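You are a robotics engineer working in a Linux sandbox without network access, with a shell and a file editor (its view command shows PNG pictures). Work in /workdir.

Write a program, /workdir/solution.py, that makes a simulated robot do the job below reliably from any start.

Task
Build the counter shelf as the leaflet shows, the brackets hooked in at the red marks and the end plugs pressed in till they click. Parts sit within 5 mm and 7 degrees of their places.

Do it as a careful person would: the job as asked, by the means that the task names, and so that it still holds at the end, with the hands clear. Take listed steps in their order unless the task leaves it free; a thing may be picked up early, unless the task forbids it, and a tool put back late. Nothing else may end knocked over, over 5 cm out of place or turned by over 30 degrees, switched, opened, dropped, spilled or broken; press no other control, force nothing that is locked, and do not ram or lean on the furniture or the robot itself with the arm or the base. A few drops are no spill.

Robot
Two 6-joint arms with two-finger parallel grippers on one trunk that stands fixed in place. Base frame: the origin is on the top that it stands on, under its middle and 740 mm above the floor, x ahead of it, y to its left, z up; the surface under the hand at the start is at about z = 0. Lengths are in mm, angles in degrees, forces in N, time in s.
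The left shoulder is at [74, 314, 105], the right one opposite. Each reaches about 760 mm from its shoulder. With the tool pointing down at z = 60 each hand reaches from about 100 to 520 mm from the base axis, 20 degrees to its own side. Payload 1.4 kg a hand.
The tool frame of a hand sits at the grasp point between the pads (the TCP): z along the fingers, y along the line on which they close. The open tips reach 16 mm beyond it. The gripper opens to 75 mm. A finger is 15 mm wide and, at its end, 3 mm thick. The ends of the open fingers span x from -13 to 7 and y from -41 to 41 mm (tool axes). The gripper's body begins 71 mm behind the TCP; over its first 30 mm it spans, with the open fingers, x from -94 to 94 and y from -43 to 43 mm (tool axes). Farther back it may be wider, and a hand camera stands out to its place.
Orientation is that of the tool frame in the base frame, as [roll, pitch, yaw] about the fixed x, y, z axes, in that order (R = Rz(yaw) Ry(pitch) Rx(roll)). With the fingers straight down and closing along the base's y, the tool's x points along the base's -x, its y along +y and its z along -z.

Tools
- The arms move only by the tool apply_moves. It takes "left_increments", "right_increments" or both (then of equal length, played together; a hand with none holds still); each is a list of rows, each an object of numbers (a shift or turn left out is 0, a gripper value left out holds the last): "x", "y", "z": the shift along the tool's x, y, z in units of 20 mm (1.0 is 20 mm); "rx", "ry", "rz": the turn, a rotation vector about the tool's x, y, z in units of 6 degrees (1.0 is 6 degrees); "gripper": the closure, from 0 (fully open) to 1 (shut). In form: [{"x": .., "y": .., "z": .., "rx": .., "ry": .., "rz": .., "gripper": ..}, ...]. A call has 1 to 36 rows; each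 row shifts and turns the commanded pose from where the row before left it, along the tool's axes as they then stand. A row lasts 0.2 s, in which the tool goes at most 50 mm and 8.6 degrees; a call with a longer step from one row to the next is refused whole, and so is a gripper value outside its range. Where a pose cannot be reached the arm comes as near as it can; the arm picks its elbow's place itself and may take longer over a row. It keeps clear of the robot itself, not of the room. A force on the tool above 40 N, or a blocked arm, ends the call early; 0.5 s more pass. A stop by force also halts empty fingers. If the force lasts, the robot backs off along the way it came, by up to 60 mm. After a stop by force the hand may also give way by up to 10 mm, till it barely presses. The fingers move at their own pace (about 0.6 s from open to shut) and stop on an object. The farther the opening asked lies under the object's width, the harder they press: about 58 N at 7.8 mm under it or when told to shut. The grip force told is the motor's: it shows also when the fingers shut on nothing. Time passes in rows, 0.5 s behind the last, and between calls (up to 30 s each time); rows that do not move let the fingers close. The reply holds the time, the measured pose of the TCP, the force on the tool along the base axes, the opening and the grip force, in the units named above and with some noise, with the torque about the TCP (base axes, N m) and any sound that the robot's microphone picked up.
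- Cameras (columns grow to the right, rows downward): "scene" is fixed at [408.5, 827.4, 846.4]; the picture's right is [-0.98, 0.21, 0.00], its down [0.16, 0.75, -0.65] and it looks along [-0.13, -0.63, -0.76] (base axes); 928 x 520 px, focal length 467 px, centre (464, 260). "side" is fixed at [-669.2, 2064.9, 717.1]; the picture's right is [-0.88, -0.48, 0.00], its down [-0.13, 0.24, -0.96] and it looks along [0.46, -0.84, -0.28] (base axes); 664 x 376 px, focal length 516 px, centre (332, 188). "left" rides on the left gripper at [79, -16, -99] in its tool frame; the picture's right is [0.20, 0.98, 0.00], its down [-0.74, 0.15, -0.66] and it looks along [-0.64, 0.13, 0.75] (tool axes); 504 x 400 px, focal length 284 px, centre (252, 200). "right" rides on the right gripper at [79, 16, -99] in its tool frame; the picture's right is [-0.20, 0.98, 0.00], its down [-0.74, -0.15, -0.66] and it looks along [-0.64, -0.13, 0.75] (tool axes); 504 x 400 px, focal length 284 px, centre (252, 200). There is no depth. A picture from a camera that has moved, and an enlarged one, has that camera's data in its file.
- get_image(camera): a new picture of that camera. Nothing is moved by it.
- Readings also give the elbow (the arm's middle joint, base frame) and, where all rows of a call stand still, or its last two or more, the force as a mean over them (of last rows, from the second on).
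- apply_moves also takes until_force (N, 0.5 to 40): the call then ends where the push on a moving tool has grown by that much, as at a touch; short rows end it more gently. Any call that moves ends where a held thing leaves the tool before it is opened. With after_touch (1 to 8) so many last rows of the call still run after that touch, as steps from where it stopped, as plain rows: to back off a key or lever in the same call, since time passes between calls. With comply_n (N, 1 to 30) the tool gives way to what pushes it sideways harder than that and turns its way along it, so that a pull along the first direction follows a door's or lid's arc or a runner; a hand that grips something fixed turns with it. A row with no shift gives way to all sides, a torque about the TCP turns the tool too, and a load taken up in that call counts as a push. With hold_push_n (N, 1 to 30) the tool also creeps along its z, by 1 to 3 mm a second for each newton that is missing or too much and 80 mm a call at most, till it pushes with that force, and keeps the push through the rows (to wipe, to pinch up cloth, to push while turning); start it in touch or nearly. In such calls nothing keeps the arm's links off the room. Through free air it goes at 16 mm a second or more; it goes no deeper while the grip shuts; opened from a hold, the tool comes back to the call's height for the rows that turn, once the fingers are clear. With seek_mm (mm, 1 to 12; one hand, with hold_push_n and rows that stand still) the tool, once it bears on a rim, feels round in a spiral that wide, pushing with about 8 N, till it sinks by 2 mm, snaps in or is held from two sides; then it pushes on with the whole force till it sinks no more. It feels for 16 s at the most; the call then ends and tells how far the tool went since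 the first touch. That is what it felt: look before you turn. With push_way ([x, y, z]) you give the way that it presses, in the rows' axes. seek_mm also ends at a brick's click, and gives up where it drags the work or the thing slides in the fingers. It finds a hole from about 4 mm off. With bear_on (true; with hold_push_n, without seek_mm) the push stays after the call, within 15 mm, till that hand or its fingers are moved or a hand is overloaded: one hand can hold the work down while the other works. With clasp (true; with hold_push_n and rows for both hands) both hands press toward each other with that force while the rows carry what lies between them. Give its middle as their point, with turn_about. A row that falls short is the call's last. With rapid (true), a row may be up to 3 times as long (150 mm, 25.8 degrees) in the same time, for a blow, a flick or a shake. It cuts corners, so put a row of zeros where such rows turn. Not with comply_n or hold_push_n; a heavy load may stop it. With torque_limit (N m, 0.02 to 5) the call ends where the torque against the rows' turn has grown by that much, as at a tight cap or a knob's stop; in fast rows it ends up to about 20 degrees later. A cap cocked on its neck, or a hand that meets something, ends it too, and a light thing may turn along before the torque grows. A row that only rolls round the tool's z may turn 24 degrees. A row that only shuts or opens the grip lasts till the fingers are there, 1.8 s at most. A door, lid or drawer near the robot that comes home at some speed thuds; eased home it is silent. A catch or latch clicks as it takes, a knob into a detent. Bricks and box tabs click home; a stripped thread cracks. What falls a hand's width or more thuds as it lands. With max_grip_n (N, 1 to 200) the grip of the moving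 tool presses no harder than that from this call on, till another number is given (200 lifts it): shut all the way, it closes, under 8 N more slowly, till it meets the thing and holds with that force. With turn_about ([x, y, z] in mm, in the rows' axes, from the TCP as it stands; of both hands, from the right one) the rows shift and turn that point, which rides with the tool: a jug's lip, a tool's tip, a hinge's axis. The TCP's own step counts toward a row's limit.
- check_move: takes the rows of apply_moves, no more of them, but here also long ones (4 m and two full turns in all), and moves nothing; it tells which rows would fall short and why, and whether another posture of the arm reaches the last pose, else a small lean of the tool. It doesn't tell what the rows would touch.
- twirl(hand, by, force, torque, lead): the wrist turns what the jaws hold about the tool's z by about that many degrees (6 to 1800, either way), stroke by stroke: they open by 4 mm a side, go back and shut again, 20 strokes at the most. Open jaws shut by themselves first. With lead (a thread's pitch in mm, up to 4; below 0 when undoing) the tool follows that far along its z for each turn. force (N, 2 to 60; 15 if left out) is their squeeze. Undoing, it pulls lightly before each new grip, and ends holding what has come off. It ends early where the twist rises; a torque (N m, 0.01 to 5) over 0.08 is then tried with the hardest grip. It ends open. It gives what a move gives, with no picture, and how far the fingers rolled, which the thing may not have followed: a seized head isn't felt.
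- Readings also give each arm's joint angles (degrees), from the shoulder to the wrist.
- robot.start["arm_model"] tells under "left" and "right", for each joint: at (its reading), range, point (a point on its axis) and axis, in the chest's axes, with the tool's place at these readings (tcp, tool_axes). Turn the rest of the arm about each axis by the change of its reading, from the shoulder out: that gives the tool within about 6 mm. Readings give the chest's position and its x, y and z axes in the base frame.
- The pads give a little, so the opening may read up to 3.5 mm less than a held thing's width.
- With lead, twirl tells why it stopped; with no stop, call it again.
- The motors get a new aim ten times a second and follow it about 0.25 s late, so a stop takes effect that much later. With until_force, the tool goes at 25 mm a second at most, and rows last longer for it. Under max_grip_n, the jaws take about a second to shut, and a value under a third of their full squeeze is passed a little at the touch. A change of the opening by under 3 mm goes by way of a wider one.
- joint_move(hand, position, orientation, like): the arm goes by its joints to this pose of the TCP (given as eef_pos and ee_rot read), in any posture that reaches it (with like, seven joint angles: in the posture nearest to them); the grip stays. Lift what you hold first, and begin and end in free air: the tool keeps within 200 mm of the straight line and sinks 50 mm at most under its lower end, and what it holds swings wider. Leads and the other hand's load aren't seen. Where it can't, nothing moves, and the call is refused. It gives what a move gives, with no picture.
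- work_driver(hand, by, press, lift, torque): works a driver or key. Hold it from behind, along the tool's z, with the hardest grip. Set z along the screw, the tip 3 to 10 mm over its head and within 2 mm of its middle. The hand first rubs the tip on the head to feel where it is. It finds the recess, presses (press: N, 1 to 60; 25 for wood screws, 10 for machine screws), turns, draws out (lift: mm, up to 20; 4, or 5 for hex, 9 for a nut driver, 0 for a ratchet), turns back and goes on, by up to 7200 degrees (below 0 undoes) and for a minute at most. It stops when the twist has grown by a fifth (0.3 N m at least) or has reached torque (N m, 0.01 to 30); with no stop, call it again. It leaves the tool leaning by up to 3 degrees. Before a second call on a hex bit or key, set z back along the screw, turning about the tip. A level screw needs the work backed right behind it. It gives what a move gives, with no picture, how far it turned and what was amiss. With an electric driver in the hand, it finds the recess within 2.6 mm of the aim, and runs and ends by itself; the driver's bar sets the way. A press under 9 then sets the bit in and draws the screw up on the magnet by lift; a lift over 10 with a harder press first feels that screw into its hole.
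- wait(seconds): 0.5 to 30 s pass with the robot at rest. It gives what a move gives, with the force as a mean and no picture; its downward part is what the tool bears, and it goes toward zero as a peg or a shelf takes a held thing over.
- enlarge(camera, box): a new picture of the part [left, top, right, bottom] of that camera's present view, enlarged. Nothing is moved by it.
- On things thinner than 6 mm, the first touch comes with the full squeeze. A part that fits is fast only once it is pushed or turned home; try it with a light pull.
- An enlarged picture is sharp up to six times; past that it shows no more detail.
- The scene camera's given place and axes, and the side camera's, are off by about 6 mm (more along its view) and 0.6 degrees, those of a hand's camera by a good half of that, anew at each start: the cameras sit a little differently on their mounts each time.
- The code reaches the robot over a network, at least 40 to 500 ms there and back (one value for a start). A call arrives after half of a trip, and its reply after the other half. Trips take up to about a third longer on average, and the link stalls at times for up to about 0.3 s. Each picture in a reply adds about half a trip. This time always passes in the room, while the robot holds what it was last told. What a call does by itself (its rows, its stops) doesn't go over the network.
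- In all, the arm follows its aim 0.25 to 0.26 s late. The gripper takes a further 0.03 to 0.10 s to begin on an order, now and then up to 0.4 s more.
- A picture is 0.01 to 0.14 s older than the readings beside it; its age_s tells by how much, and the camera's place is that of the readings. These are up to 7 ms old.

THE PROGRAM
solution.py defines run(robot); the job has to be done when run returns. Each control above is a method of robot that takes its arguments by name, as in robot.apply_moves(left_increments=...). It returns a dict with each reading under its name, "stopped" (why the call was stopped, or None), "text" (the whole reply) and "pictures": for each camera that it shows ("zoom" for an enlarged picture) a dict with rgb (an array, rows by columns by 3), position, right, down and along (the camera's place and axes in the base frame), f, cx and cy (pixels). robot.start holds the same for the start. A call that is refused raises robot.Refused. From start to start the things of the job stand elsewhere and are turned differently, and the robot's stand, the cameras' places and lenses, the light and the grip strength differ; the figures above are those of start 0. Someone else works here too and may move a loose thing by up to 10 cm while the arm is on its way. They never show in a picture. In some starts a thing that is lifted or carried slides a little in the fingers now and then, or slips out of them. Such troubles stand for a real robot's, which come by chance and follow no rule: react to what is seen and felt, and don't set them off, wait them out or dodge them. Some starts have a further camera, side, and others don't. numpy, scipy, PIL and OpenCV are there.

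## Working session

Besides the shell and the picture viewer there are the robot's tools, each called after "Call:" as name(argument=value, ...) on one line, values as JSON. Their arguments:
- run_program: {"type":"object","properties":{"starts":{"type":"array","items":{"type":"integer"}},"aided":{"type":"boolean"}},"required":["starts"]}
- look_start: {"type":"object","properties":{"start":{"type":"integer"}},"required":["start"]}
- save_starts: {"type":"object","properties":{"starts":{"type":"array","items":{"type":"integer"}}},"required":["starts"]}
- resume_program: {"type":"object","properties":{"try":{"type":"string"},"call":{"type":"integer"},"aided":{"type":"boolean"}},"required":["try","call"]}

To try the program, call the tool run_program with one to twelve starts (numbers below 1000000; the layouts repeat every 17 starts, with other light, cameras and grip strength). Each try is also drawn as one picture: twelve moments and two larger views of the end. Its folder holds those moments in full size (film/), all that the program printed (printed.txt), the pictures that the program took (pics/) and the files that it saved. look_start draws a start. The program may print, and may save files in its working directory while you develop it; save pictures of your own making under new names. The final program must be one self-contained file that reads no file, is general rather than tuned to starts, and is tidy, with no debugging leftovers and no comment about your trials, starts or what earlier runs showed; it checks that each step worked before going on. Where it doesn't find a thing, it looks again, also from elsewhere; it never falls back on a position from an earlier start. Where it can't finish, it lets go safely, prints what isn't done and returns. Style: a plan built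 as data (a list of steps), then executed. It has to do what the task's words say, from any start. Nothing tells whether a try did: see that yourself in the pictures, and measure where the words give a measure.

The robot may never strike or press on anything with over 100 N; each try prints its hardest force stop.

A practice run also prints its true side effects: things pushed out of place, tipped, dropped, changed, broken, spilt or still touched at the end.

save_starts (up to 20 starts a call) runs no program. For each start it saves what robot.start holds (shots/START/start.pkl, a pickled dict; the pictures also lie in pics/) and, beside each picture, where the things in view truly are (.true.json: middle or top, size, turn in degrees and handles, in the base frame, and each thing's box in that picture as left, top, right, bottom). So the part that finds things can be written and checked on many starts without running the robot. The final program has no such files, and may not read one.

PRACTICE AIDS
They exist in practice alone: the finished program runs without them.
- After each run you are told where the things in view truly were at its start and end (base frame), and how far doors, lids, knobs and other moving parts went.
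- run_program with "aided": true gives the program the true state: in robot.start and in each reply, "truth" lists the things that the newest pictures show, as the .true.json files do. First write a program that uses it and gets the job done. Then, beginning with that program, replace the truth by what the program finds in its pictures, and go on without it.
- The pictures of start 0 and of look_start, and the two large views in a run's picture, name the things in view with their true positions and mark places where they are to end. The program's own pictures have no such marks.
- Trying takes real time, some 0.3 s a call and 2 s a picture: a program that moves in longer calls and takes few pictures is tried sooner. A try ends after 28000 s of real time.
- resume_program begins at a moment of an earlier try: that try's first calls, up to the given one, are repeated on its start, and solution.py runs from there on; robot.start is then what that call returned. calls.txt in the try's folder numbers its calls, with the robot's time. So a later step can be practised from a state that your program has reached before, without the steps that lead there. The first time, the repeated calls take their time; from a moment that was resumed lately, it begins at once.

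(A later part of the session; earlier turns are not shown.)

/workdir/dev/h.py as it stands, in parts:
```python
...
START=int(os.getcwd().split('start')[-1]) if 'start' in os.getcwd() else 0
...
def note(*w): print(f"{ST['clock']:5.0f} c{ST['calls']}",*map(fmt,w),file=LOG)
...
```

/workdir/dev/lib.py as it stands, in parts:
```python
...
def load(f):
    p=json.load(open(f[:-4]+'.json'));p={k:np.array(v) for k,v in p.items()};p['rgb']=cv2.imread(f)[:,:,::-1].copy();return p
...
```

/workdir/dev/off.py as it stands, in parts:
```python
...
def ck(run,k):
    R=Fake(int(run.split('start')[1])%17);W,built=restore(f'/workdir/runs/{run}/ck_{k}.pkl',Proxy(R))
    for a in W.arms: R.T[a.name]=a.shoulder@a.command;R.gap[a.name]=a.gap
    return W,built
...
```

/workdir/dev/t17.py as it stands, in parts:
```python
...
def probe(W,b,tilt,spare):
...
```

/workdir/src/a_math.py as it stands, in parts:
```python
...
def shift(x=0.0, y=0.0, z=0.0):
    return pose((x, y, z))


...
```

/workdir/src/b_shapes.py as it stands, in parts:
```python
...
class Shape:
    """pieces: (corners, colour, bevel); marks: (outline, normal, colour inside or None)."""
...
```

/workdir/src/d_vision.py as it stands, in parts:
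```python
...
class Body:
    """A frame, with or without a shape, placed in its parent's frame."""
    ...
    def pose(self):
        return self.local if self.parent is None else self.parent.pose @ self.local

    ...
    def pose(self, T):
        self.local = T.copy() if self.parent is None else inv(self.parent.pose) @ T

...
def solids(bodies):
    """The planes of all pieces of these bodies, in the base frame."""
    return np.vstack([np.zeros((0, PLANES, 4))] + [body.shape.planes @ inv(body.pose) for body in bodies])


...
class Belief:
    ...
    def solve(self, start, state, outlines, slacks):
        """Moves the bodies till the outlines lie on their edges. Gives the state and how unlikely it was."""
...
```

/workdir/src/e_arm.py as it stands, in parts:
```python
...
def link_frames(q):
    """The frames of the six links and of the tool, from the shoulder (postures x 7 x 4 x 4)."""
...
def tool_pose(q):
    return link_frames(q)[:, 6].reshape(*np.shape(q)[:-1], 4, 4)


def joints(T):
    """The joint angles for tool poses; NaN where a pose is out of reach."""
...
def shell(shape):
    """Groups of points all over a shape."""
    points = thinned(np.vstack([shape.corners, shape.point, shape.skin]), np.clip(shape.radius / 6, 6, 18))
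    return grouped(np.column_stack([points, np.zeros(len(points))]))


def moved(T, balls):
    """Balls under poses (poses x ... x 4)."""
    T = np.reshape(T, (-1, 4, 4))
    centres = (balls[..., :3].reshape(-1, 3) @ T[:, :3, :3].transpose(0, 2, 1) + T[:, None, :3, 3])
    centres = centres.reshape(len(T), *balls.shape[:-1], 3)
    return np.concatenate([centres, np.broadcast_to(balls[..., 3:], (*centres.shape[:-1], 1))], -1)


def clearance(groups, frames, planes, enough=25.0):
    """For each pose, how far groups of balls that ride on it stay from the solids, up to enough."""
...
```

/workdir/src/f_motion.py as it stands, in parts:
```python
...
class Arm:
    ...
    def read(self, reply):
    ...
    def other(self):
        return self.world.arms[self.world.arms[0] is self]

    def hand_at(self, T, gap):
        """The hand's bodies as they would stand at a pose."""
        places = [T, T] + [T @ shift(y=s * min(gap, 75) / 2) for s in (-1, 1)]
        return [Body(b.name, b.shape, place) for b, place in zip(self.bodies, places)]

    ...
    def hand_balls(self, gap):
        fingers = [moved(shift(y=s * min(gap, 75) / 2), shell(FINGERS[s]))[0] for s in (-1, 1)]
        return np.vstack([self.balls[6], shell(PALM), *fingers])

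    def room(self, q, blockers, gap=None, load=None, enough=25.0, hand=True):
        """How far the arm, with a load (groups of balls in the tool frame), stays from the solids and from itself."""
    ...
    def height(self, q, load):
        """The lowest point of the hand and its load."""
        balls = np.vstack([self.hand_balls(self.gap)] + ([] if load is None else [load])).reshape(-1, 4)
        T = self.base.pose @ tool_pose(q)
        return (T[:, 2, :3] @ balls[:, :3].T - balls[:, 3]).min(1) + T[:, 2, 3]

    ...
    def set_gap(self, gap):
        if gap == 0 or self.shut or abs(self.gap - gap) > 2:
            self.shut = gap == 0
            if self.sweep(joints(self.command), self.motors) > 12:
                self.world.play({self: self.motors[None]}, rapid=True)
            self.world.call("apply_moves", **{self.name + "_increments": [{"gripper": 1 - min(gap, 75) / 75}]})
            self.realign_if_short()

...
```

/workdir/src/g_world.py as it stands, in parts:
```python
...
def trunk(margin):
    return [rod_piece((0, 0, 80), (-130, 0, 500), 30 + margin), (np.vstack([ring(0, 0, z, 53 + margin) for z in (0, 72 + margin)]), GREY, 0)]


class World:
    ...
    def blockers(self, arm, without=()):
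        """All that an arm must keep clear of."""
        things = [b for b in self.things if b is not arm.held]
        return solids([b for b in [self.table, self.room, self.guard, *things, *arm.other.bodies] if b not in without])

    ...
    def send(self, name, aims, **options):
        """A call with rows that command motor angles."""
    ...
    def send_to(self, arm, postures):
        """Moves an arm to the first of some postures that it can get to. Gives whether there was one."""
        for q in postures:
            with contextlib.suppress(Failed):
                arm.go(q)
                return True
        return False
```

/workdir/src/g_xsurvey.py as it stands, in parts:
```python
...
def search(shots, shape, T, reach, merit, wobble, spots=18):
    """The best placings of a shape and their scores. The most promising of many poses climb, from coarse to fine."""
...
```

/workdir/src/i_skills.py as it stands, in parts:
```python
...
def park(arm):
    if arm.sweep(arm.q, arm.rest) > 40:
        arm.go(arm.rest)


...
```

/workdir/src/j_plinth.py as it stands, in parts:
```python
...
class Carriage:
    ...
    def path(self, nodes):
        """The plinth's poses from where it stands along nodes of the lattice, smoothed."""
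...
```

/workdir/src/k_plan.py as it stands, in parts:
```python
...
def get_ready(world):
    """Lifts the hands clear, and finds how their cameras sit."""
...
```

View /workdir/v/m.png

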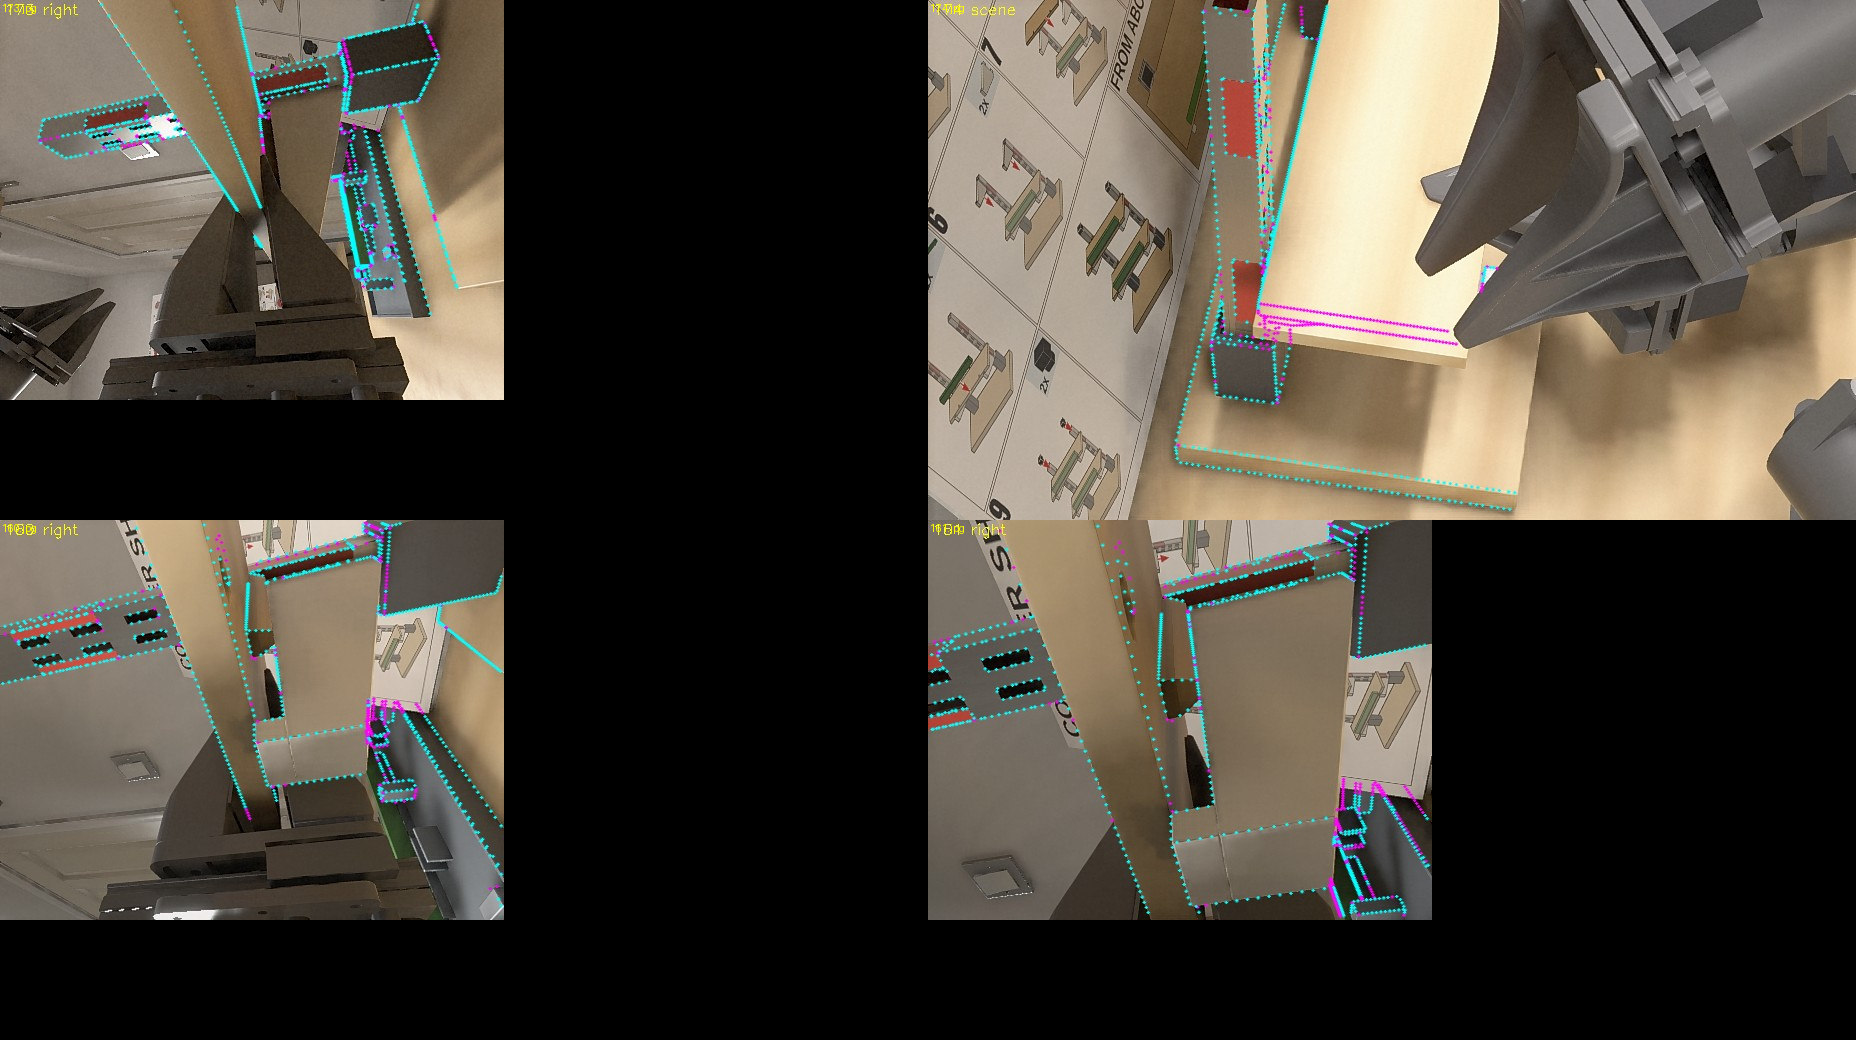

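```bash
cd /workdir && sed -n '/^class Outline/,$p' src/d_vision.py
```

```text
class Outline:
    """The edge points and face points of a body that a view should show."""

    def __init__(self, view, body, blockers, most=260, border=3, fresh=False):
        self.view, self.body = view, body
        shape, T, eye = body.shape, body.pose, view.camera.pose[:3, 3]
        own_eye = apply(inv(T), eye)
        sight = unit(own_eye - shape.point)
        front1, front2 = (sight * shape.n1).sum(1), (sight * shape.n2).sum(1)
        middle = unit(shape.n1 + shape.n2)
        rim = unit(np.cross(shape.way, sight))
        rim *= np.sign((rim * middle).sum(1))[:, None]
        crease = (front1 > 0) & (front2 > 0)
        point = shape.point + shape.bevel[:, None] * (np.where(crease[:, None], middle, rim) - shape.n1 - shape.n2)
        pixels, depth = view.project(apply(T, point))
        seen = view.shows(pixels, border) & (depth > 15) & (view.bare(pixels) if fresh else True) & (np.maximum(front1, front2) > 0.05)
        seen &= (abs((sight * shape.way).sum(1)) < 0.97) & (shape.length * view.f / depth > 5)
        seen &= ~crease | (np.minimum(front1, front2) > 0.05)
        index = np.nonzero(seen & (~crease | shape.creased))[0]
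        index = index[~hidden(eye, apply(T, shape.point[index]), blockers)]
        stride = max(1.0, len(index) / most)
        index = index[np.arange(0, len(index) - 0.5, stride).astype(int)]
        self.index, self.point, self.way, self.crease = index, point[index], shape.way[index], crease[index]
        self.blur = np.hypot(0.15, shape.bevel[index] * np.where(self.crease, 0.5, 0.1))
        scale = view.f / depth[index]
        self.weight = np.minimum(1, SPACING * stride / np.maximum(np.clip(shape.length[index], 6, 25), 8 / scale))
        self.weight *= np.where(self.crease & (shape.bevel[index] > 0), 0.5, 1)
        skin = apply(T, shape.skin)
        index = np.nonzero(((unit(own_eye - shape.skin) * shape.skin_normal).sum(1) > 0.25)
                           & view.shows(view.project(skin)[0], border))[0][:400]
        index = index[~hidden(eye, skin[index], blockers)][:most // 3]
        self.skin, self.colour = shape.skin[index], shape.skin_colour[index]
        self.found = self.strength = None
        self.near = float(np.clip(np.median(scale) / 2.5, 1, 2.5)) if len(scale) else 1.0

    def lines(self):
        """The edge points in the base frame, their pixels, normals there, and spreads in pixels."""
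        T = self.body.pose
        points = apply(T, self.point)
        pixels, depth = self.view.project(points)
        along = unit(self.view.project(apply(T, self.point + 0.1 * self.way))[0] - pixels)
        return points, pixels, along[:, ::-1] * (1, -1), np.hypot(0.45, self.blur * self.view.f / depth)

    def collect(self, reach):
        _, pixels, normals, _ = self.lines()
        offset, self.strength = self.view.edges_across(pixels, normals, int(reach * self.near))
        self.found = pixels[:, None] + offset[..., None] * normals[:, None]

    def match(self, slack):
        """Each point's offset to its likeliest edges, and how sure that is."""
        points, pixels, normals, spread = self.lines()
        offsets = ((self.found - pixels[:, None]) * normals[:, None]).sum(2)
        spread = np.hypot(spread, slack * self.near)
        odds = self.strength * np.exp(-0.5 * (offsets / (1.5 * spread[:, None])) ** 2)
        total = odds.sum(1)
        return points, normals, (odds * offsets).sum(1) / (total + 1e-9), total / (total + 0.12), spread

    def evidence(self, slack=None):
        """The information on the body's screw against the camera, and the pull of the edges (None: as expected)."""
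        if slack is None:
            (points, _, normals, spread), offset, sure = self.lines(), 0 * self.weight, np.where(self.crease, 0.4, 0.8)
        else:
            points, normals, offset, sure, spread = self.match(slack)
        A = np.einsum("ij,ijk->ik", normals, self.view.flow(points))
        weighted = A.T * (sure * self.weight / spread ** 2)
        return weighted @ A, weighted @ offset

    def colour_share(self):
        if not len(self.skin):
            return 1.0
        pixels = self.view.project(apply(self.body.pose, self.skin))[0]
        value, within = self.view.lookup(self.view.colour, self.colour, pixels)
        return float(value[within].mean()) / 255 if within.any() else 1.0


def support(outlines):
    """The share of the outlines that lies on edges, lessened where the colours are wrong."""
    outlines = [o for o in outlines if len(o.point)]
    if not outlines:
        return 0.0
    weights = [o.weight * np.where(o.crease, 0.6, 1) for o in outlines]
    return float(sum((w @ o.match(0)[3]) / 0.89 * min(1, 0.3 + o.colour_share()) for w, o in zip(weights, outlines))
                 / sum(w.sum() for w in weights))


class Belief:
    """The joint uncertainty of all bodies. Each has six freedoms, in mm and degrees."""

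    def __init__(self):
        self.bodies, self.cov = [], np.zeros((0, 0))

    def own(self, body):
        k = 6 * self.bodies.index(body)
        return slice(k, k + 6)

    def loosen(self, body, spread, axes=None, keep=1.0):
        """Adds doubt along a frame's axes (else the body's), after keeping a share of the old doubt."""
        if body not in self.bodies:
            self.bodies.append(body)
            self.cov = np.pad(self.cov, (0, 6))
        own = self.own(body)
        root = np.eye(6) if axes is None else np.linalg.solve(body.screws(), screws(axes))
        root = root * np.repeat(spread, 6 // len(spread))
        self.cov[own] *= keep
        self.cov[:, own] *= keep
        self.cov[own, own] += root @ root.T

    def forget(self, body):
        if body in self.bodies:
            self.cov = np.delete(np.delete(self.cov, self.own(body), 0), self.own(body), 1)
            self.bodies.remove(body)

    def screws(self, body, base):
        """How a body moves against a base body, or the room, with all the freedoms."""
        S = np.zeros((6, len(self.cov)))
        own, other = set(body.chain()), set(base.chain() if base else [])
        for link in (own ^ other).intersection(self.bodies):
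            S[:, self.own(link)] = link.screws() * (1 if link in own else -1)
        return S

    def attach(self, body, parent):
        A = np.eye(len(self.cov))
        A[self.own(body)] = np.linalg.solve(body.screws(), self.screws(body, parent))
        self.cov = A @ self.cov @ A.T
        T, body.parent = body.pose, parent
        body.pose = T

    def doubt(self, body, base=None, points=None):
        """The largest spread (mm) of a body's corners, or of some points, against a base body."""
        J = sway(apply(body.pose, body.shape.corners[::3] if points is None else points)) @ self.screws(body, base)
        return float(np.sqrt(((J @ self.cov) * J).sum((1, 2)).max()))

    def spreads(self, body, base, points):
        """The largest spread of a body's points against a base body, along each of the body's axes."""
        J = body.pose[:3, :3].T @ sway(apply(body.pose, points)) @ self.screws(body, base)
        return np.sqrt(((J @ self.cov) * J).sum(2).max(0))

    def snapshot(self):
        return [b.setting for b in self.bodies], self.cov.copy()

    def restore(self, snapshot, state=None):
        settings, self.cov = snapshot[0], snapshot[1].copy()
        state = np.zeros(len(self.cov)) if state is None else state
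        for body, setting, twist in zip(self.bodies, settings, state.reshape(-1, 6)):
            body.displace(setting, twist)

    def solve(self, start, state, outlines, slacks):
        """Moves the bodies till the outlines lie on their edges. Gives the state and how unlikely it was."""
        prior = start[1]
        for slack in slacks:
            info, pull = np.zeros_like(prior), np.zeros(len(prior))
            for outline in outlines:
                S = self.screws(outline.body, outline.view.camera)
                H, g = outline.evidence(slack)
                info, pull = info + S.T @ H @ S, pull + S.T @ g
            gain = np.linalg.inv(np.eye(len(prior)) + info @ prior)
            stress = gain @ (pull + info @ state)
            state, cov = prior @ stress, prior @ gain
            self.restore((start[0], (cov + cov.T) / 2), state)
        return state, float(stress @ state)

    def guesses(self, outlines, count, tries):
        """The best few distinct states from a search, coarse to fine, through what is still in doubt."""
        view = outlines[0].view
        root = np.linalg.cholesky(self.cov + 1e-6 * np.eye(len(self.cov)))
        lines = [o.lines() for o in outlines]
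        skins = [apply(o.body.pose, o.skin) for o in outlines]
        pixels = np.vstack([line[1] for line in lines] + [view.project(s)[0] for s in skins])
        S = [self.screws(o.body, view.camera) @ root for o in outlines]
        J = np.vstack([view.flow(p) @ s for p, s in zip([line[0] for line in lines] + skins, S * 2)])
        normals = np.vstack([line[2] for line in lines])
        layer = np.round(np.arctan2(normals[:, 1], normals[:, 0]) * BINS / np.pi).astype(int) % BINS
        weight = np.concatenate([o.weight * np.where(o.crease, 0.6, 1) for o in outlines])
        colour = np.concatenate([o.colour for o in outlines])
        n = len(layer)
        _, size, axes = np.linalg.svd(J.reshape(-1, len(root)) / np.sqrt(len(J)), full_matrices=False)
        size, axes = size[:7][size[:7] > 0.7], axes[:7][size[:7] > 0.7]
        if not len(size) or size[0] < 1.5:
            return [np.zeros(len(root))]
        moves = (J @ axes.T).reshape(-1, len(size)).T.astype(np.float32)
        weight = (weight / weight.sum()).astype(np.float32)
        tint = np.where(colour >= RED, 3, 1).astype(np.float32)
        reach = 2.0
        while np.prod(np.maximum(1, 3.5 * size / reach)) > tries:
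            reach *= 1.15
        tries = int(min(tries, 300 + 30 * np.prod(np.maximum(1, size))))
        trial = np.vstack([np.zeros(len(size)), 1.25 * RANDOM.standard_normal((tries, len(size)))])
        while True:
            score = -0.004 * (trial ** 2).sum(1)
            for k in range(0, len(trial), 1000):
                at = (trial[k:k + 1000].astype(np.float32) @ moves).reshape(-1, len(pixels), 2) + pixels.astype(np.float32)
                score[k:k + 1000] += view.agreement(at[:, :n], layer, weight, at[:, n:], colour, tint, reach)
            order = np.argsort(-score)[:600]
            last = reach <= 2
            kept = trial[order[:1]]
            for candidate in trial[order]:
                if len(kept) < (count if last else 24) and norm((kept - candidate) * size).min() > (6 if last else 0.8 * reach):
                    kept = np.vstack([kept, candidate])
            if last:
                return [root @ axes.T @ k for k in kept]
            noise = RANDOM.standard_normal((len(kept), tries // 64, len(size))) * np.minimum(0.5 * reach / size, 0.6)
            trial = np.vstack([kept, (kept[:, None] + noise).reshape(-1, len(size))])
            reach *= 0.68

    def fit(self, view, bodies, scene, least=0.4, evidence=1.5, tries=4000, count=3):
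        """Fits the bodies to a view. Gives the outlines of those that it bears out; the others play no part."""
        def outlines(some, most, border=3):
            blockers = screens(scene)
            return [o for o in (Outline(view, b, blockers, most, border) for b in some) if len(o.point) > 3]

        start, best = self.snapshot(), (-np.inf,)
        rough = outlines(bodies, max(40, 180 // max(1, len(bodies))), -25)
        for state in self.guesses(rough, count, tries) if rough else []:
            self.restore(start, state)
            for reach, slacks in ((9, (3, 3, 2)), (5, (1.5, 1, 0.5, 0))):
                fine = outlines([o.body for o in rough], 260)
                for outline in fine:
                    outline.collect(reach)
                state, strain = self.solve(start, state, fine, slacks)
            if sum(o.weight.sum() for o in fine) > evidence:
                best = max(best, (support(fine) - 0.003 * strain, state, fine), key=lambda b: b[0])
        if best[0] < 0.6 * least:
            self.restore(start)
            return []
        self.restore(start, best[1])
        good = [o for o in best[2] if support([o]) > least]
        self.solve(start, best[1], good, (0,))
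        return good
```

```bash
cd /workdir && for s in 34 36 37 38 40 41; do echo -n "$s: "; grep "=====\| slid " runs/026_start$s/log.txt | python3 -c "
import sys,re
step=''
for l in sys.stdin:
    if '=====' in l: step=l.split('=====')[1].strip();continue
    v=list(map(float,re.search(r'\[(.*)\]',l).group(1).split()))
    if max(map(abs,v))>2: print(step,l.split()[0],v,end='; ')
";echo; done; grep "c35[4-7] " runs/026_start38/log.txt | cut -c1-250
```

```text
34: left upright 3 448 [-0.3, 3.3, 9.8, -20.1, -1.4, -0.6]; 
36: right plug 0 1484 [0.0, -3.2, 0.1, 0.9, -0.1, -0.1]; 
37: upper left bracket 0 1412 [-0.1, -2.0, 0.6, 2.5, 0.1, 0.3]; upper right bracket 0 1503 [0.1, 5.5, -2.7, -0.7, 0.1, -0.5]; 
38: lower left bracket 0 385 [-0.1, 1.1, 6.5, 1.9, -0.1, 0.2]; lower board 0 535 [0.4, -2.9, -0.2, 0.6, -0.5, 4.2]; lower board 1 549 [-1.9, -1.0, 0.0, -0.1, -0.2, -4.3]; lower board 1 574 [-4.3, 1.8, -0.0, 0.1, 0.1, -0.2]; lower board 4 754 [-1.2, -2.4, 0.1, -0.0, 0.3, 1.2]; lower board 4 775 [-4.1, 1.6, 0.1, 0.1, 0.2, 3.9]; lower board 5 1134 [0.7, -1.6, 0.1, -0.0, 0.3, -3.8]; 
40: 
41: 
  585 c354     mv r 38 lag [-56.0 -70.1 -16.0 95.0 50.4 154.8] F [-0.4 0.6 -1.9]
  585 c354 FAILED right hand would fall short: row 24, 25, 26, 27, 28, 29 (row 24: the arm would meet the other arm; short by 45.0 mm and 8.0 degrees; another posture of the arm reaches the last pose)
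  585 c354    why Failed [''] ['fit_part', 'run', 'approach', 'go', 'play', 'play']
  594 c357 STOPPED apply_moves stopped in row 25 (right hand): the held thing left the tool; the commanded pose is now the measured one
  594 c357 SOUND heard: thud
  594 c357     mv r 32 lag [6.8 -19.2 -31.2 42.4 7.5 30.6] F [-1.1 0.7 -0.9]
  594 c357 ===== lower board 3
  594 c357 [345.6 -527.8 190.8] 13.48 ['right']
  594 c357 leg right [-77.1 -36.5 4.6] [-0.3 0.9 0.0] [0.9 0.3 -0.0] 0.50 1.00 18.00 0.00
 1172 c792   pic354 scene 0.1s rig0.8 upr0.7 rai1.0 bra0.8 plu0.8 boa0.7
 1179 c795   pic355 right 0.1s rig0.8 boa0.7
 1179 c796   pic356 right 0.0s 
```

```bash
cd /workdir && cat dev/off.py | head -30; cat > dev/t18.py <<'E'
import sys,pickle,re;sys.path.insert(0,'/workdir/dev')
from off import *
for run in ('026_start36','026_start37'):
    W,built=ck(run,11);rec=pickle.load(open(f'/workdir/runs/{run}/rec.pkl','rb'))
    calls={int(l.split()[1][1:]):l for l in open(f'/workdir/runs/{run}/log.txt') if 'FAILED' in l and "robot's body" in l}
    for c,name,held,rapid,aim,mot,F,loc in rec:
        if c in calls:
            a=W.arms[name=='right'];fr=a.shoulder@link_frames(aim)[0];hb=a.hand_balls(44)
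            own=[clearance(hb,inv(fr[k])@fr[6],a.links[k].shape.planes,80.)[0] for k in (0,1,2)]
            tr=[clearance(b,fr[k],solids([Body('t',Shape(trunk(0)))]),120.)[0] for k,b in [(6,hb)]+[(k,a.balls[k]) for k in (1,2,3,4)]]
            print(c,np.round(aim),np.round(fr[6,:3,3]),'own',np.round(own),'trunk',np.round(tr),re.search('short by [\d.]+',calls[c]).group())
E
OMP_NUM_THREADS=1 python3 dev/t18.py
```

```text
# offline: exec this, then W,built=ck('024_start7',0)
import os;os.makedirs('/tmp/off',exist_ok=True);os.chdir('/tmp/off')
exec(open('/workdir/dev/h.py').read())
sys.path.insert(0,'/workdir/dev');from fake import Fake
def ck(run,k):
    R=Fake(int(run.split('start')[1])%17);W,built=restore(f'/workdir/runs/{run}/ck_{k}.pkl',Proxy(R))
    for a in W.arms: R.T[a.name]=a.shoulder@a.command;R.gap[a.name]=a.gap
    return W,built
def setq(a,q):
    a.linkage.angles=q-a.linkage.errors;a.linkage.displace(a.linkage.errors,0)
def hold(W,a,part,G,gap):
    part.parent=a.hand;part.local=inv(G);a.held=part;a.gap=gap;a.shut=True
    for f,s in zip(a.fingers,(-1,1)): f.local=shift(y=s*gap/2)
def blind(W):
    P=prog;R=W.robot.r
    P.World.digest=lambda s,e,v,wanted=(),**k:list(wanted);P.Fitting.miss=lambda s,k:np.zeros(3)
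    def so(leg,part,f=P.shut_on): R.w=float(leg.grasp.width);f(leg,part)
    P.shut_on=so;P.View.__init__=lambda s,p,c:(P.Lens.__init__(s,p,c),setattr(s,'rgb',np.zeros((2,2,3))))[0]
def quiet(on=False): prog.note=(lambda *a:print(*map(fmt,a))) if on else (lambda *a:None)
683 [-74.  29.  99.  16. -42.  43.] [ 106. -186.   35.] own [80. 80. 10.] trunk [106. 120. 117. 109. 117.] short by 3.0
697 [-74.  29.  99.  16. -41.  42.] [ 105. -186.   39.] own [80. 80. 10.] trunk [104. 120. 119. 112. 115.] short by 6.0
710 [-75.  28. 100.  14. -40.  40.] [ 105. -187.   40.] own [80. 80. 11.] trunk [103. 120. 120. 108. 112.] short by 6.0
724 [-74.  28. 101.  14. -41.  41.] [ 108. -183.   38.] own [80. 80. 11.] trunk [103. 120. 120. 109. 112.] short by 9.0
738 [-75.  28. 101.  13. -39.  39.] [ 105. -188.   38.] own [80. 80. 12.] trunk [103. 120. 119. 107. 111.] short by 5.0
751 [-75.  27. 104.   9. -37.  36.] [ 108. -185.   37.] own [80. 80. 13.] trunk [101. 120. 118. 100. 105.] short by 15.0
764 [-76.  26. 105.   6. -35.  33.] [ 104. -191.   38.] own [80. 80. 13.] trunk [ 96. 120. 117.  99. 101.] short by 25.0
1220 [ 72. -41. 155.  48. -50.  62.] [201. 399.  52.] own [ 13.   4. -11.] trunk [120.  92.  86. 120. 120.] short by 21.0
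1222 [ 72. -41. 155.  48. -50.  62.] [201. 400.  53.] own [ 13.   4. -11.] trunk [120.  90.  84. 120. 120.] short by 16.0
1227 [ 55. -49. 159.  37. -42.  41.] [227. 384.  52.] own [ 4.  7. -2.] trunk [120.  82.  76. 120. 120.] short by 18.0
1231 [ 53. -42. 154.  35. -42.  40.] [241. 391.  65.] own [18.  8. -0.] trunk [120. 102.  96. 120. 120.] short by 4.0
1233 [ 78. -37. 152.  54. -52.  70.] [192. 408.  58.] own [19.  7. -7.] trunk [120. 113. 107. 120. 120.] short by 21.0
1235 [ 76. -37. 152.  51. -52.  66.] [196. 410.  59.] own [18.  7. -9.] trunk [120. 109. 103. 120. 120.] short by 11.0
1237 [ 74. -37. 153.  49. -51.  66.] [201. 414.  58.] own [ 28.  12. -11.] trunk [120. 107. 101. 120. 120.] short by 11.0
1242 [ 54. -49. 159.  35. -41.  39.] [229. 385.  52.] own [ 4.  8. -1.] trunk [120.  82.  76. 120. 120.] short by 3.0
1249 [ 55. -49. 159.  36. -42.  41.] [228. 385.  53.] own [ 4.  7. -1.] trunk [120.  81.  75. 120. 120.] short by 3.0
1256 [ 53. -50. 159.  36. -40.  38.] [229. 382.  54.] own [ 1.  6. -1.] trunk [120.  83.  77. 120. 120.] short by 7.0/workdir/dev/t18.py:11: SyntaxWarning: invalid escape sequence '\d'
  print(c,np.round(aim),np.round(fr[6,:3,3]),'own',np.round(own),'trunk',np.round(tr),re.search('short by [\d.]+',calls[c]).group())
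```

```bash
cd /workdir && sed -n 135,184p src/e_arm.py && python3 - <<'E'
import json,glob
t={}
for f in glob.glob('shots/27/pics/*.true.json'):
    d=json.load(open(f));print(type(d), (list(d.keys()) if isinstance(d,dict) else len(d)))
print(json.load(open('shots/truth0.json'))[:2])
E
sed -n '/def truth_bodies/,/^def [a-s]/p' dev/lib.py | head -30
```

```text
    """Some of the points, about this far apart; the first ones are preferred."""
    kept, distance = [], np.full(len(points), np.inf)
    while distance.max() > 0.7 * spacing:
        kept.append(points[distance.argmax()])
        distance = np.minimum(distance, norm(points - kept[-1]))
    return np.array(kept)


def grouped(balls):
    """Balls (x, y, z, radius) in groups of near neighbours (groups x GROUP x 4)."""
    if len(balls) <= GROUP:
        return balls[None, np.arange(GROUP) % len(balls)]
    balls = balls[np.argsort(balls[:, np.ptp(balls[:, :3], axis=0).argmax()])]
    half = GROUP * int(np.ceil(len(balls) / GROUP / 2))
    return np.vstack([grouped(balls[:half]), grouped(balls[half:])])


@functools.cache
def shell(shape):
    """Groups of points all over a shape."""
    points = thinned(np.vstack([shape.corners, shape.point, shape.skin]), np.clip(shape.radius / 6, 6, 18))
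    return grouped(np.column_stack([points, np.zeros(len(points))]))


def moved(T, balls):
    """Balls under poses (poses x ... x 4)."""
    T = np.reshape(T, (-1, 4, 4))
    centres = (balls[..., :3].reshape(-1, 3) @ T[:, :3, :3].transpose(0, 2, 1) + T[:, None, :3, 3])
    centres = centres.reshape(len(T), *balls.shape[:-1], 3)
    return np.concatenate([centres, np.broadcast_to(balls[..., 3:], (*centres.shape[:-1], 1))], -1)


def clearance(groups, frames, planes, enough=25.0):
    """For each pose, how far groups of balls that ride on it stay from the solids, up to enough."""
    frames = np.reshape(frames, (-1, 4, 4))
    result = np.full(len(frames), enough)
    centres = (groups[..., :3].min(1) + groups[..., :3].max(1)) / 2
    radii = (norm(groups[..., :3] - centres[:, None]) + groups[..., 3]).max(1)
    middle = centres.mean(0)
    reach = (norm(centres - middle) + radii).max() + enough
    places = frames[:, :3, :3] @ middle + frames[:, :3, 3]
    which, piece = np.nonzero((places @ planes[:, :, :3].transpose(1, 2, 0) + planes[:, :, 3].T[:, None]).max(0) < reach)
    local = (planes[piece] @ frames[which]).transpose(1, 0, 2).astype(np.float32)
    pair, group = np.nonzero((local[..., :3] @ centres.T.astype(np.float32) + local[..., 3:]).max(0) < radii + enough)
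    near, balls = local.transpose(1, 0, 2)[pair], groups[group].astype(np.float32)
    distance = (near[..., :3] @ balls[..., :3].transpose(0, 2, 1) + near[..., 3:]).max(1) - balls[..., 3]
    np.minimum.at(result, which[pair], distance.min(1, initial=enough))
    return result


<class 'dict'> ['time_s', 'things']
<class 'dict'> ['time_s', 'things']
<class 'dict'> ['time_s', 'things']
<class 'dict'> ['time_s', 'things']
[{'name': 'shelf plinth', 'centre': [273.0, 176.0, 35.0], 'size': [340.0, 170.0, 69.0], 'yaw': -91.0, 'tilt': 0, 'foot_top_z': [0.0, 69.0], 'box': [0, 78, 63, 238]}, {'name': 'slotted upright', 'centre': [381.0, 430.0, 28.0], 'size': [26.0, 20.0, 280.0], 'yaw': -90.0, 'tilt': 90, 'foot_top_z': [18.0, 38.0], 'box': [97, 125, 173, 336]}]
def truth_bodies(truth):
    out=[]
    for t in truth:
        k=t['name'].split()[-1]
        if k=='tray': k='left tray' if t['centre'][1]>0 else 'right tray'
        if k not in SHAPES: continue
        R=turn(z=t['yaw']);tilt=t['tilt']
        if k=='upright': R=R@turn(x=-90)
        elif k=='board': R=R@turn(x=-90)
        elif k=='rail' and tilt>45: R=R@turn(x=90)
        elif k=='bracket' and tilt>45: R=turn(z=t['yaw']-90+27.2)@turn(y=90)
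        elif k=='bracket': R=R@turn(x=tilt)
        b=Body(k,SHAPES[k],shift(*t['centre'])@R@shift(*-SHAPES[k].centre));b.odd=(k=='bracket' and 0<tilt) or (k=='rail' and tilt>45)
        out.append(b)
    return out
```

```bash
cd /workdir && python3 - <<'E'
import json,glob
t=[]
for f in ['scene','right','left','side']:
    for x in json.load(open(f'shots/27/pics/000_{f}.true.json'))['things']:
        if not any(y['name']==x['name'] and y.get('centre')==x.get('centre') for y in t): t.append(x)
json.dump(t,open('shots/truth10.json','w'))
for x in t: print(x['name'],x.get('centre'),x.get('yaw'),x.get('tilt'),x.get('foot_top_z'))
E
ln -s 27 shots/10 2>/dev/null
cat > solution.py <<'E'
exec(open('/workdir/dev/h.py').read())
def main(robot):
    W=World(robot);get_ready(W);out=[];rng=np.random.default_rng(START)
    def dist(a,q):
        fr=a.base.pose@link_frames(q);hb=a.hand_balls(a.gap);S=solids([Body('t',Shape(trunk(0))),*a.other.bodies])
        r=[clearance(hb,fr[:,6],S,99.)]+[clearance(a.balls[k],fr[:,k],S,99.) for k in (1,2,3,4)]
        r+=[clearance(hb,np.linalg.solve(fr[:,k],fr[:,6]),a.links[k].shape.planes,99.) for k in (0,1)]
        return np.min(r,0)
    for phase in range(6):
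        a=W.arms[phase%2]
        if phase>=2:
            for b in W.arms: park(b)
            q=rng.uniform((-60,-40,40,-60,-60,-100),(0,30,130,70,60,100),(3000,6))*(a.other.side,1,1,1,1,1)
            q=q[(a.other.room(q,W.blockers(a.other),enough=60)>50)&(a.other.height(q,None)>150)]
            W.send_to(a.other,q[:5])
        if phase==1: a.set_gap(35)
        q=rng.uniform(LOW+3,HIGH-3,(6000,6));T=a.base.pose@tool_pose(q);q=q[(T[:,2,3]>20)&(T[:,0,3]>0)]
        q=q[dist(a,q)<0];n=0
        for g in q:
            p=np.linspace(a.q,g,120);d=dist(a,p)
            if np.isnan(joints(tool_pose(p))).any() or d[0]<75: continue
            i=max(1,(d<75).argmax());j=(d<0).argmax()
            aims=np.vstack([np.linspace(p[0],p[i],12)[1:],np.linspace(p[i],p[j],25)[1:]])
            try: W.send('check_move',{a:aims})
            except Failed as e: continue
            out.append((a.name,a.gap,a.other.gap,a.other.motors,joints(a.other.command),aims,W.text));n+=1
            if n>=(160 if phase<2 else 70): break
        note('phase',phase,n,len(q))
    pickle.dump(out,open('probe.pkl','wb'))
    for b in W.arms: park(b)
E
```

```text
shelf plinth [233.0, -22.0, 35.0] -96.0 0 [0.0, 69.0]
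slotted upright [331.0, 230.0, 28.0] -90.0 90 [18.0, 38.0]
hook bracket [263.0, 283.0, 35.0] -90.0 0 [8.0, 62.0]
hook bracket [466.0, 321.0, 26.0] 111.0 13 [-13.0, 66.0]
shelf board [331.0, 389.0, 56.0] 180.0 90 [8.0, 104.0]
front rail [409.0, 495.0, 6.0] 174.0 90 [0.0, 12.0]
slotted upright [331.0, -290.0, 28.0] -90.0 90 [18.0, 38.0]
hook bracket [253.0, -365.0, 21.0] -91.0 20 [-24.0, 66.0]
hook bracket [530.0, -389.0, 13.0] 9.0 20 [-32.0, 58.0]
shelf board [331.0, -450.0, 56.0] 0.0 90 [8.0, 104.0]
front rail [351.0, -393.0, 24.0] 0.0 0 [10.0, 38.0]
end plug [244.0, 342.0, 20.0] 50.0 0 [8.0, 32.0]
end plug [192.0, -497.0, 12.0] -81.0 0 [0.0, 24.0]
shelf parts tray [331.0, 308.0, 21.0] -90.0 0 [0.0, 41.0]
teal t-shirt [111.0, -769.0, 44.0] None None None
shelf parts tray [331.0, -368.0, 21.0] -90.0 0 [0.0, 41.0]
```

Call:
run_program(starts=[7])

```text
start 7: the program ran to its end; ended at 208 s after 563 calls; force stops 0; side effects: none; picture: runs/028_start7/film.png
truly, at the start (base frame, mm): shelf plinth middle [296.0, 70.0, 35.0], turned -90.0 degrees; slotted upright middle [381.0, 330.0, 28.0], turned -90.0 degrees; hook bracket middle [313.0, 383.0, 35.0], turned -90.0 degrees; hook bracket middle [468.0, 383.0, 35.0], turned -90.0 degrees; shelf board middle [381.0, 490.0, 56.0], turned -180.0 degrees; front rail middle [401.0, 433.0, 24.0], turned 0.0 degrees; slotted upright middle [379.0, -201.0, 28.0], turned -90.0 degrees; hook bracket middle [353.0, -127.0, 7.0], turned -30.0 degrees; hook bracket middle [466.0, -254.0, 35.0], turned -90.0 degrees; shelf board middle [379.0, -361.0, 56.0], turned 0.0 degrees; front rail middle [399.0, -304.0, 24.0], turned 0.0 degrees; end plug middle [147.0, 396.0, 12.0], turned 160.0 degrees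; end plug middle [244.0, -308.0, 20.0], turned -90.0 degrees; shelf parts tray middle [379.0, -279.0, 21.0], turned -90.0 degrees; shelf parts tray middle [381.0, 408.0, 21.0], turned -90.0 degrees; counter shelf leaflet middle [512.0, 70.0, 133.0], turned -90.0 degrees
truly, at the end (base frame, mm): shelf plinth middle [296.0, 70.0, 35.0], turned -90.0 degrees; slotted upright middle [381.0, 330.0, 28.0], turned -90.0 degrees; hook bracket middle [313.0, 383.0, 35.0], turned -90.0 degrees; hook bracket middle [468.0, 383.0, 35.0], turned -90.0 degrees; shelf board middle [381.0, 490.0, 56.0], turned -180.0 degrees; front rail middle [401.0, 433.0, 24.0], turned 0.0 degrees; slotted upright middle [379.0, -201.0, 28.0], turned -90.0 degrees; hook bracket middle [353.0, -127.0, 7.0], turned -30.0 degrees; hook bracket middle [466.0, -254.0, 35.0], turned -90.0 degrees; shelf board middle [379.0, -361.0, 56.0], turned 0.0 degrees; front rail middle [399.0, -304.0, 24.0], turned 0.0 degrees; end plug middle [147.0, 396.0, 12.0], turned 160.0 degrees; end plug middle [244.0, -308.0, 20.0], turned -90.0 degrees; shelf parts tray middle [381.0, 408.0, 21.0], turned -90.0 degrees; shelf parts tray middle [379.0, -279.0, 21.0], turned -90.0 degrees; teal t-shirt middle [161.0, -669.0, 44.0], its own corners (two of the hem, then the upper outer ends) [[173.0, -738.0, 1.0], [169.0, -528.0, 9.0], [222.0, -615.0, 1.0], [212.0, -654.0, 1.0]], the middle of its top edge [234.0, -599.0, 1.0], 14% lying open
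```

```bash
cd /workdir && cat > dev/t19.py <<'E'
import sys,pickle,re;sys.path.insert(0,'/workdir/dev')
from off import *
W,built=ck('026_start36',11);out=pickle.load(open('/workdir/runs/028_start7/probe.pkl','rb'))
R=[]
for name,gap,ogap,omot,ocmd,aims,text in out:
    m=re.search(r'row (\d+): ([^;]*);',text);k=int(m.group(1))-1 if m else len(aims)-1;why=m.group(2) if m else 'none'
    a=W.arms[name=='right'];o=a.other;q=aims[max(k-1,0):k+1];fr=a.shoulder@link_frames(q)
    of=o.shoulder@link_frames(ocmd)[0];oh=o.hand_at(of[6],ogap);ol=[Body(b.name,b.shape,T) for b,T in zip(o.links,of)]
    own=[Body(b.name,b.shape,T) for b,T in zip(a.links,fr[-1])]
    fing=np.vstack([moved(shift(y=s*gap/2),shell(FINGERS[s]))[0] for s in (-1,1)])
    mov={'fing':(fing,6),'palm':(shell(PALM),6),'wrist':(a.balls[6],6),'l1':(a.balls[1],1),'l2':(a.balls[2],2),'l3':(a.balls[3],3),'l4':(a.balls[4],4)}
    tr=trunk(0);fix={'pole':solids([Body('t',Shape(tr[:1]))]),'foot':solids([Body('t',Shape(tr[1:]))]),'obase':solids(ol[:1]),'olink':solids(ol[1:]),'ohand':solids(oh),'base':solids(own[:1]),'upper':solids(own[1:2])}
    D={(m_,f):clearance(b,fr[-1:,j],S,120.)[0] for m_,(b,j) in mov.items() for f,S in fix.items() if not(f in('base','upper') and j<6)}
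    R.append((why,k,D,q[-1]))
import collections
G=collections.defaultdict(list)
for why,k,D,q in R:
    key=min(D,key=D.get);G[(why[-22:],key[1],key[0])].append(round(D[key]))
for k in sorted(G): v=np.sort(G[k]);print(k,len(v),np.percentile(v,(0,25,50,75,100)).round())
pickle.dump(R,open('/tmp/probe.pkl','wb'))
E
OMP_NUM_THREADS=1 python3 dev/t19.py
```

```text
(" meet the robot's body", 'base', 'fing') 9 [-4. -3. -1. 13. 58.]
(" meet the robot's body", 'base', 'wrist') 2 [0. 1. 2. 4. 5.]
(" meet the robot's body", 'foot', 'fing') 2 [-2. -1.  0.  2.  3.]
(" meet the robot's body", 'foot', 'l3') 2 [ 1.  6. 12. 17. 22.]
(" meet the robot's body", 'foot', 'wrist') 1 [25. 25. 25. 25. 25.]
(" meet the robot's body", 'olink', 'fing') 1 [-1. -1. -1. -1. -1.]
(" meet the robot's body", 'pole', 'fing') 2 [-4. -2.  0.  3.  5.]
(" meet the robot's body", 'pole', 'l2') 2 [ 4.  7. 10. 13. 16.]
(" meet the robot's body", 'pole', 'l3') 3 [-2.  0.  2.  6. 11.]
(" meet the robot's body", 'pole', 'l4') 1 [-5. -5. -5. -5. -5.]
(" meet the robot's body", 'pole', 'palm') 1 [-5. -5. -5. -5. -5.]
(" meet the robot's body", 'pole', 'wrist') 1 [-2. -2. -2. -2. -2.]
(" meet the robot's body", 'upper', 'fing') 18 [-1.  4. 12. 20. 37.]
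(" meet the robot's body", 'upper', 'palm') 6 [ 3.  6. 10. 14. 38.]
(" meet the robot's body", 'upper', 'wrist') 11 [-1.  1.  2.  9. 38.]
('none', 'base', 'fing') 15 [-2. -1. -1. -1.  0.]
('none', 'base', 'wrist') 22 [-2. -1.  0.  0.  0.]
('none', 'foot', 'fing') 4 [-3. -2. -2. -1. -1.]
('none', 'foot', 'l3') 3 [-7. -6. -4. -3. -2.]
('none', 'foot', 'l4') 2 [-4. -4. -3. -2. -2.]
('none', 'foot', 'wrist') 3 [-5. -4. -3. -2. -2.]
('none', 'obase', 'fing') 2 [-2. -2. -2. -1. -1.]
('none', 'obase', 'l3') 1 [-3. -3. -3. -3. -3.]
('none', 'obase', 'l4') 2 [0. 0. 0. 0. 0.]
('none', 'obase', 'wrist') 1 [-1. -1. -1. -1. -1.]
('none', 'ohand', 'fing') 50 [-8. -3. -2.  0.  6.]
('none', 'ohand', 'l2') 9 [-8. -2. -1.  1.  3.]
('none', 'ohand', 'l3') 18 [-10.  -5.  -4.  -3.   3.]
('none', 'ohand', 'l4') 5 [-9. -8. -5. -2.  2.]
('none', 'ohand', 'palm') 18 [-5. -2. -1.  1.  6.]
('none', 'ohand', 'wrist') 22 [-9. -4. -2.  2.  7.]
('none', 'olink', 'fing') 9 [-5. -4. -3. -2.  5.]
('none', 'olink', 'l3') 4 [-8. -6. -5. -3. -1.]
('none', 'olink', 'l4') 1 [-1. -1. -1. -1. -1.]
('none', 'olink', 'palm') 3 [-9. -8. -6. -4. -1.]
('none', 'olink', 'wrist') 13 [-9. -5. -4. -1.  1.]
('none', 'pole', 'fing') 7 [-5. -4. -2.  0.  4.]
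('none', 'pole', 'l2') 15 [-4. -1. -1.  2.  4.]
('none', 'pole', 'l3') 23 [-6. -4. -1.  1.  4.]
('none', 'pole', 'l4') 16 [-5. -4. -1.  1.  3.]
('none', 'pole', 'palm') 4 [-4. -2. -2. -2.  0.]
('none', 'pole', 'wrist') 19 [-5. -2. -1.  1.  5.]
('none', 'upper', 'fing') 11 [-3. -2. -1.  0.  0.]
('none', 'upper', 'palm') 2 [-2. -2. -1. -0.  0.]
('none', 'upper', 'wrist') 66 [-2. -1. -1.  0.  0.]
('uld meet the other arm', 'obase', 'fing') 2 [-2. -1. -0.  0.  1.]
('uld meet the other arm', 'obase', 'l3') 1 [22. 22. 22. 22. 22.]
('uld meet the other arm', 'obase', 'palm') 1 [-5. -5. -5. -5. -5.]
('uld meet the other arm', 'obase', 'wrist') 1 [-3. -3. -3. -3. -3.]
('uld meet the other arm', 'ohand', 'l2') 9 [-4. -3.  0.  2.  5.]
('uld meet the other arm', 'ohand', 'l3') 22 [-9.  3. 10. 21. 28.]
('uld meet the other arm', 'ohand', 'l4') 2 [-8. -6. -3. -0.  2.]
('uld meet the other arm', 'ohand', 'wrist') 1 [-12. -12. -12. -12. -12.]
('uld meet the other arm', 'olink', 'fing') 21 [-10.  -2.   0.   5.  32.]
('uld meet the other arm', 'olink', 'l3') 17 [-3. -1.  3. 12. 22.]
('uld meet the other arm', 'olink', 'l4') 3 [-4. -4. -3.  6. 14.]
('uld meet the other arm', 'olink', 'palm') 8 [-7. -4. -3.  0.  7.]
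('uld meet the other arm', 'olink', 'wrist') 7 [-9. -2.  1.  4. 16.]
('uld meet the other arm', 'pole', 'l2') 2 [ 7.  8. 10. 11. 12.]
('uld meet the other arm', 'pole', 'l3') 1 [2. 2. 2. 2. 2.]
```

```bash
cd /workdir && cat > dev/t20.py <<'E'
import sys,pickle,re;sys.path.insert(0,'/workdir/dev')
from off import *
R=pickle.load(open('/tmp/probe.pkl','rb'))
for why,k,D,q in R:
    if 'body' in why and min(D.values())>12: print(k,np.round(q),{m+'-'+f:round(v) for (m,f),v in sorted(D.items(),key=lambda x:x[1])[:3]})
W,built=ck('026_start36',11);a=W.arms[0]
q=np.array([-74,29,99,16,-42,43.]);fr=a.shoulder@link_frames(q)[0]
print(np.round(fr[:,:3,3]));print(np.round(fr[6,:3,:3],2))
for k in (1,2,3,4,6):
    b=moved(fr[k],a.balls[k])[0].reshape(-1,4);print(k,np.round(b[np.hypot(b[:,0],b[:,1]).argmin()]),np.round(b[b[:,2].argmin()]))
E
OMP_NUM_THREADS=1 python3 dev/t20.py; grep "^683 \|^764 " runs/026_start36/text.txt | cut -c1-420; grep "^68[01] " runs/026_start36/text.txt | tr '|' '\n' | grep "joint an\|eef"
```

```text
26 [101.  12. 122.  76.  -3.  34.] {'wrist-upper': 38, 'wrist-base': 47, 'fing-upper': 57}
28 [ 42.  13. 137.  67. -41.  76.] {'fing-upper': 37, 'wrist-upper': 38, 'wrist-base': 41}
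30 [113. -14. 145.  65. -31. -57.] {'fing-upper': 15, 'fing-base': 25, 'palm-upper': 33}
31 [ 95.  28. 102.  18. -64. 100.] {'l2-pole': 16, 'l3-pole': 31, 'wrist-obase': 35}
31 [-41. -33. 158.  52. -39. -82.] {'palm-upper': 12, 'wrist-upper': 16, 'wrist-base': 20}
22 [ 68.   7. 132.  72.  -4.  74.] {'wrist-foot': 25, 'wrist-pole': 45, 'fing-upper': 47}
28 [-65.   5. 128.  74.  -7.  58.] {'fing-upper': 35, 'fing-base': 46, 'palm-upper': 62}
30 [115. -24. 142.  64. -19. -50.] {'fing-upper': 12, 'fing-base': 17, 'palm-base': 30}
28 [ 92.  20. 140.  62. -38. -38.] {'fing-upper': 37, 'fing-base': 40, 'palm-upper': 52}
32 [ 13.  54. 136.  67.  39.  37.] {'fing-base': 13, 'palm-base': 31, 'fing-upper': 44}
31 [-92.  -7. 135.  77. -18.  49.] {'fing-upper': 14, 'wrist-base': 15, 'wrist-upper': 20}
24 [-104.   -4.  144.   64.   32.   62.] {'fing-upper': 37, 'palm-upper': 38, 'fing-base': 49}
29 [-85. -18. 139.  69. -21.  43.] {'fing-upper': 21, 'palm-base': 24, 'palm-upper': 25}
13 [ 99.  31. 130.  72. -34. -72.] {'fing-base': 58, 'fing-upper': 65, 'palm-base': 82}
30 [ -5.  22. 139.  66. -22. -43.] {'fing-upper': 19, 'fing-base': 21, 'palm-upper': 38}
31 [ -7.  -1. 143.  71. -29.  50.] {'palm-upper': 14, 'fing-upper': 16, 'wrist-upper': 16}
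32 [ 79.  29. 134.  75. -18. -37.] {'l3-foot': 22, 'l2-foot': 25, 'palm-upper': 31}
30 [-21.  26. 141.  68. -33. -37.] {'palm-upper': 38, 'fing-base': 39, 'palm-base': 40}
20 [-80.  20. 130.  70.  -5.  52.] {'fing-base': 42, 'fing-upper': 50, 'palm-upper': 61}
[[  60.  300.  105.]
 [  66.  281.  105.]
 [ 101.  158.  336.]
 [ 164.  -63.  232.]
 [ 176. -105.  173.]
 [ 176. -105.  173.]
 [ 107. -186.   37.]]
[[ 0.4   0.75 -0.52]
 [ 0.45 -0.66 -0.6 ]
 [-0.8   0.   -0.6 ]]
1 [101. 158. 336.  44.] [ 66. 281. 105.  44.]
2 [133.  46. 319.  38.] [164. -63. 232.  38.]
3 [164. -63. 232.  38.] [ 183. -130.  196.   38.]
4 [ 160. -123.  155.   33.] [ 160. -123.  155.   33.]
6 [169. -96.  94.  11.] [187. -67.  33.  18.]
683 check_move left hand would fall short: row 4, 6, 8, 10, 11, 13, 15, 17, 19 (row 4: the arm would meet the robot's body; short by 3.0 mm and 0.0 degrees; another posture of the arm reaches the last pose)
764 check_move left hand would fall short: row 4, 6, 7, 8, 9, 10, 11, 12, 13, 14, 15, 17, 19, 20 (row 4: the arm would meet the robot's body; short by 25.0 mm and 4.0 degrees; no clear posture reaches the last pose from here)
 left_eef_pos: [116.6, -170.1, 49.8] 
 left_joint angles: [72.1, 26.6, 0.0, 98.7, 21.9, 46.9, -45.7] 
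 right_eef_pos: [264.6, -422.9, 383.6] 
 right_joint angles: [-30.5, -35.3, 0.0, 89.6, 57.2, 90.4, -1.2] 
```

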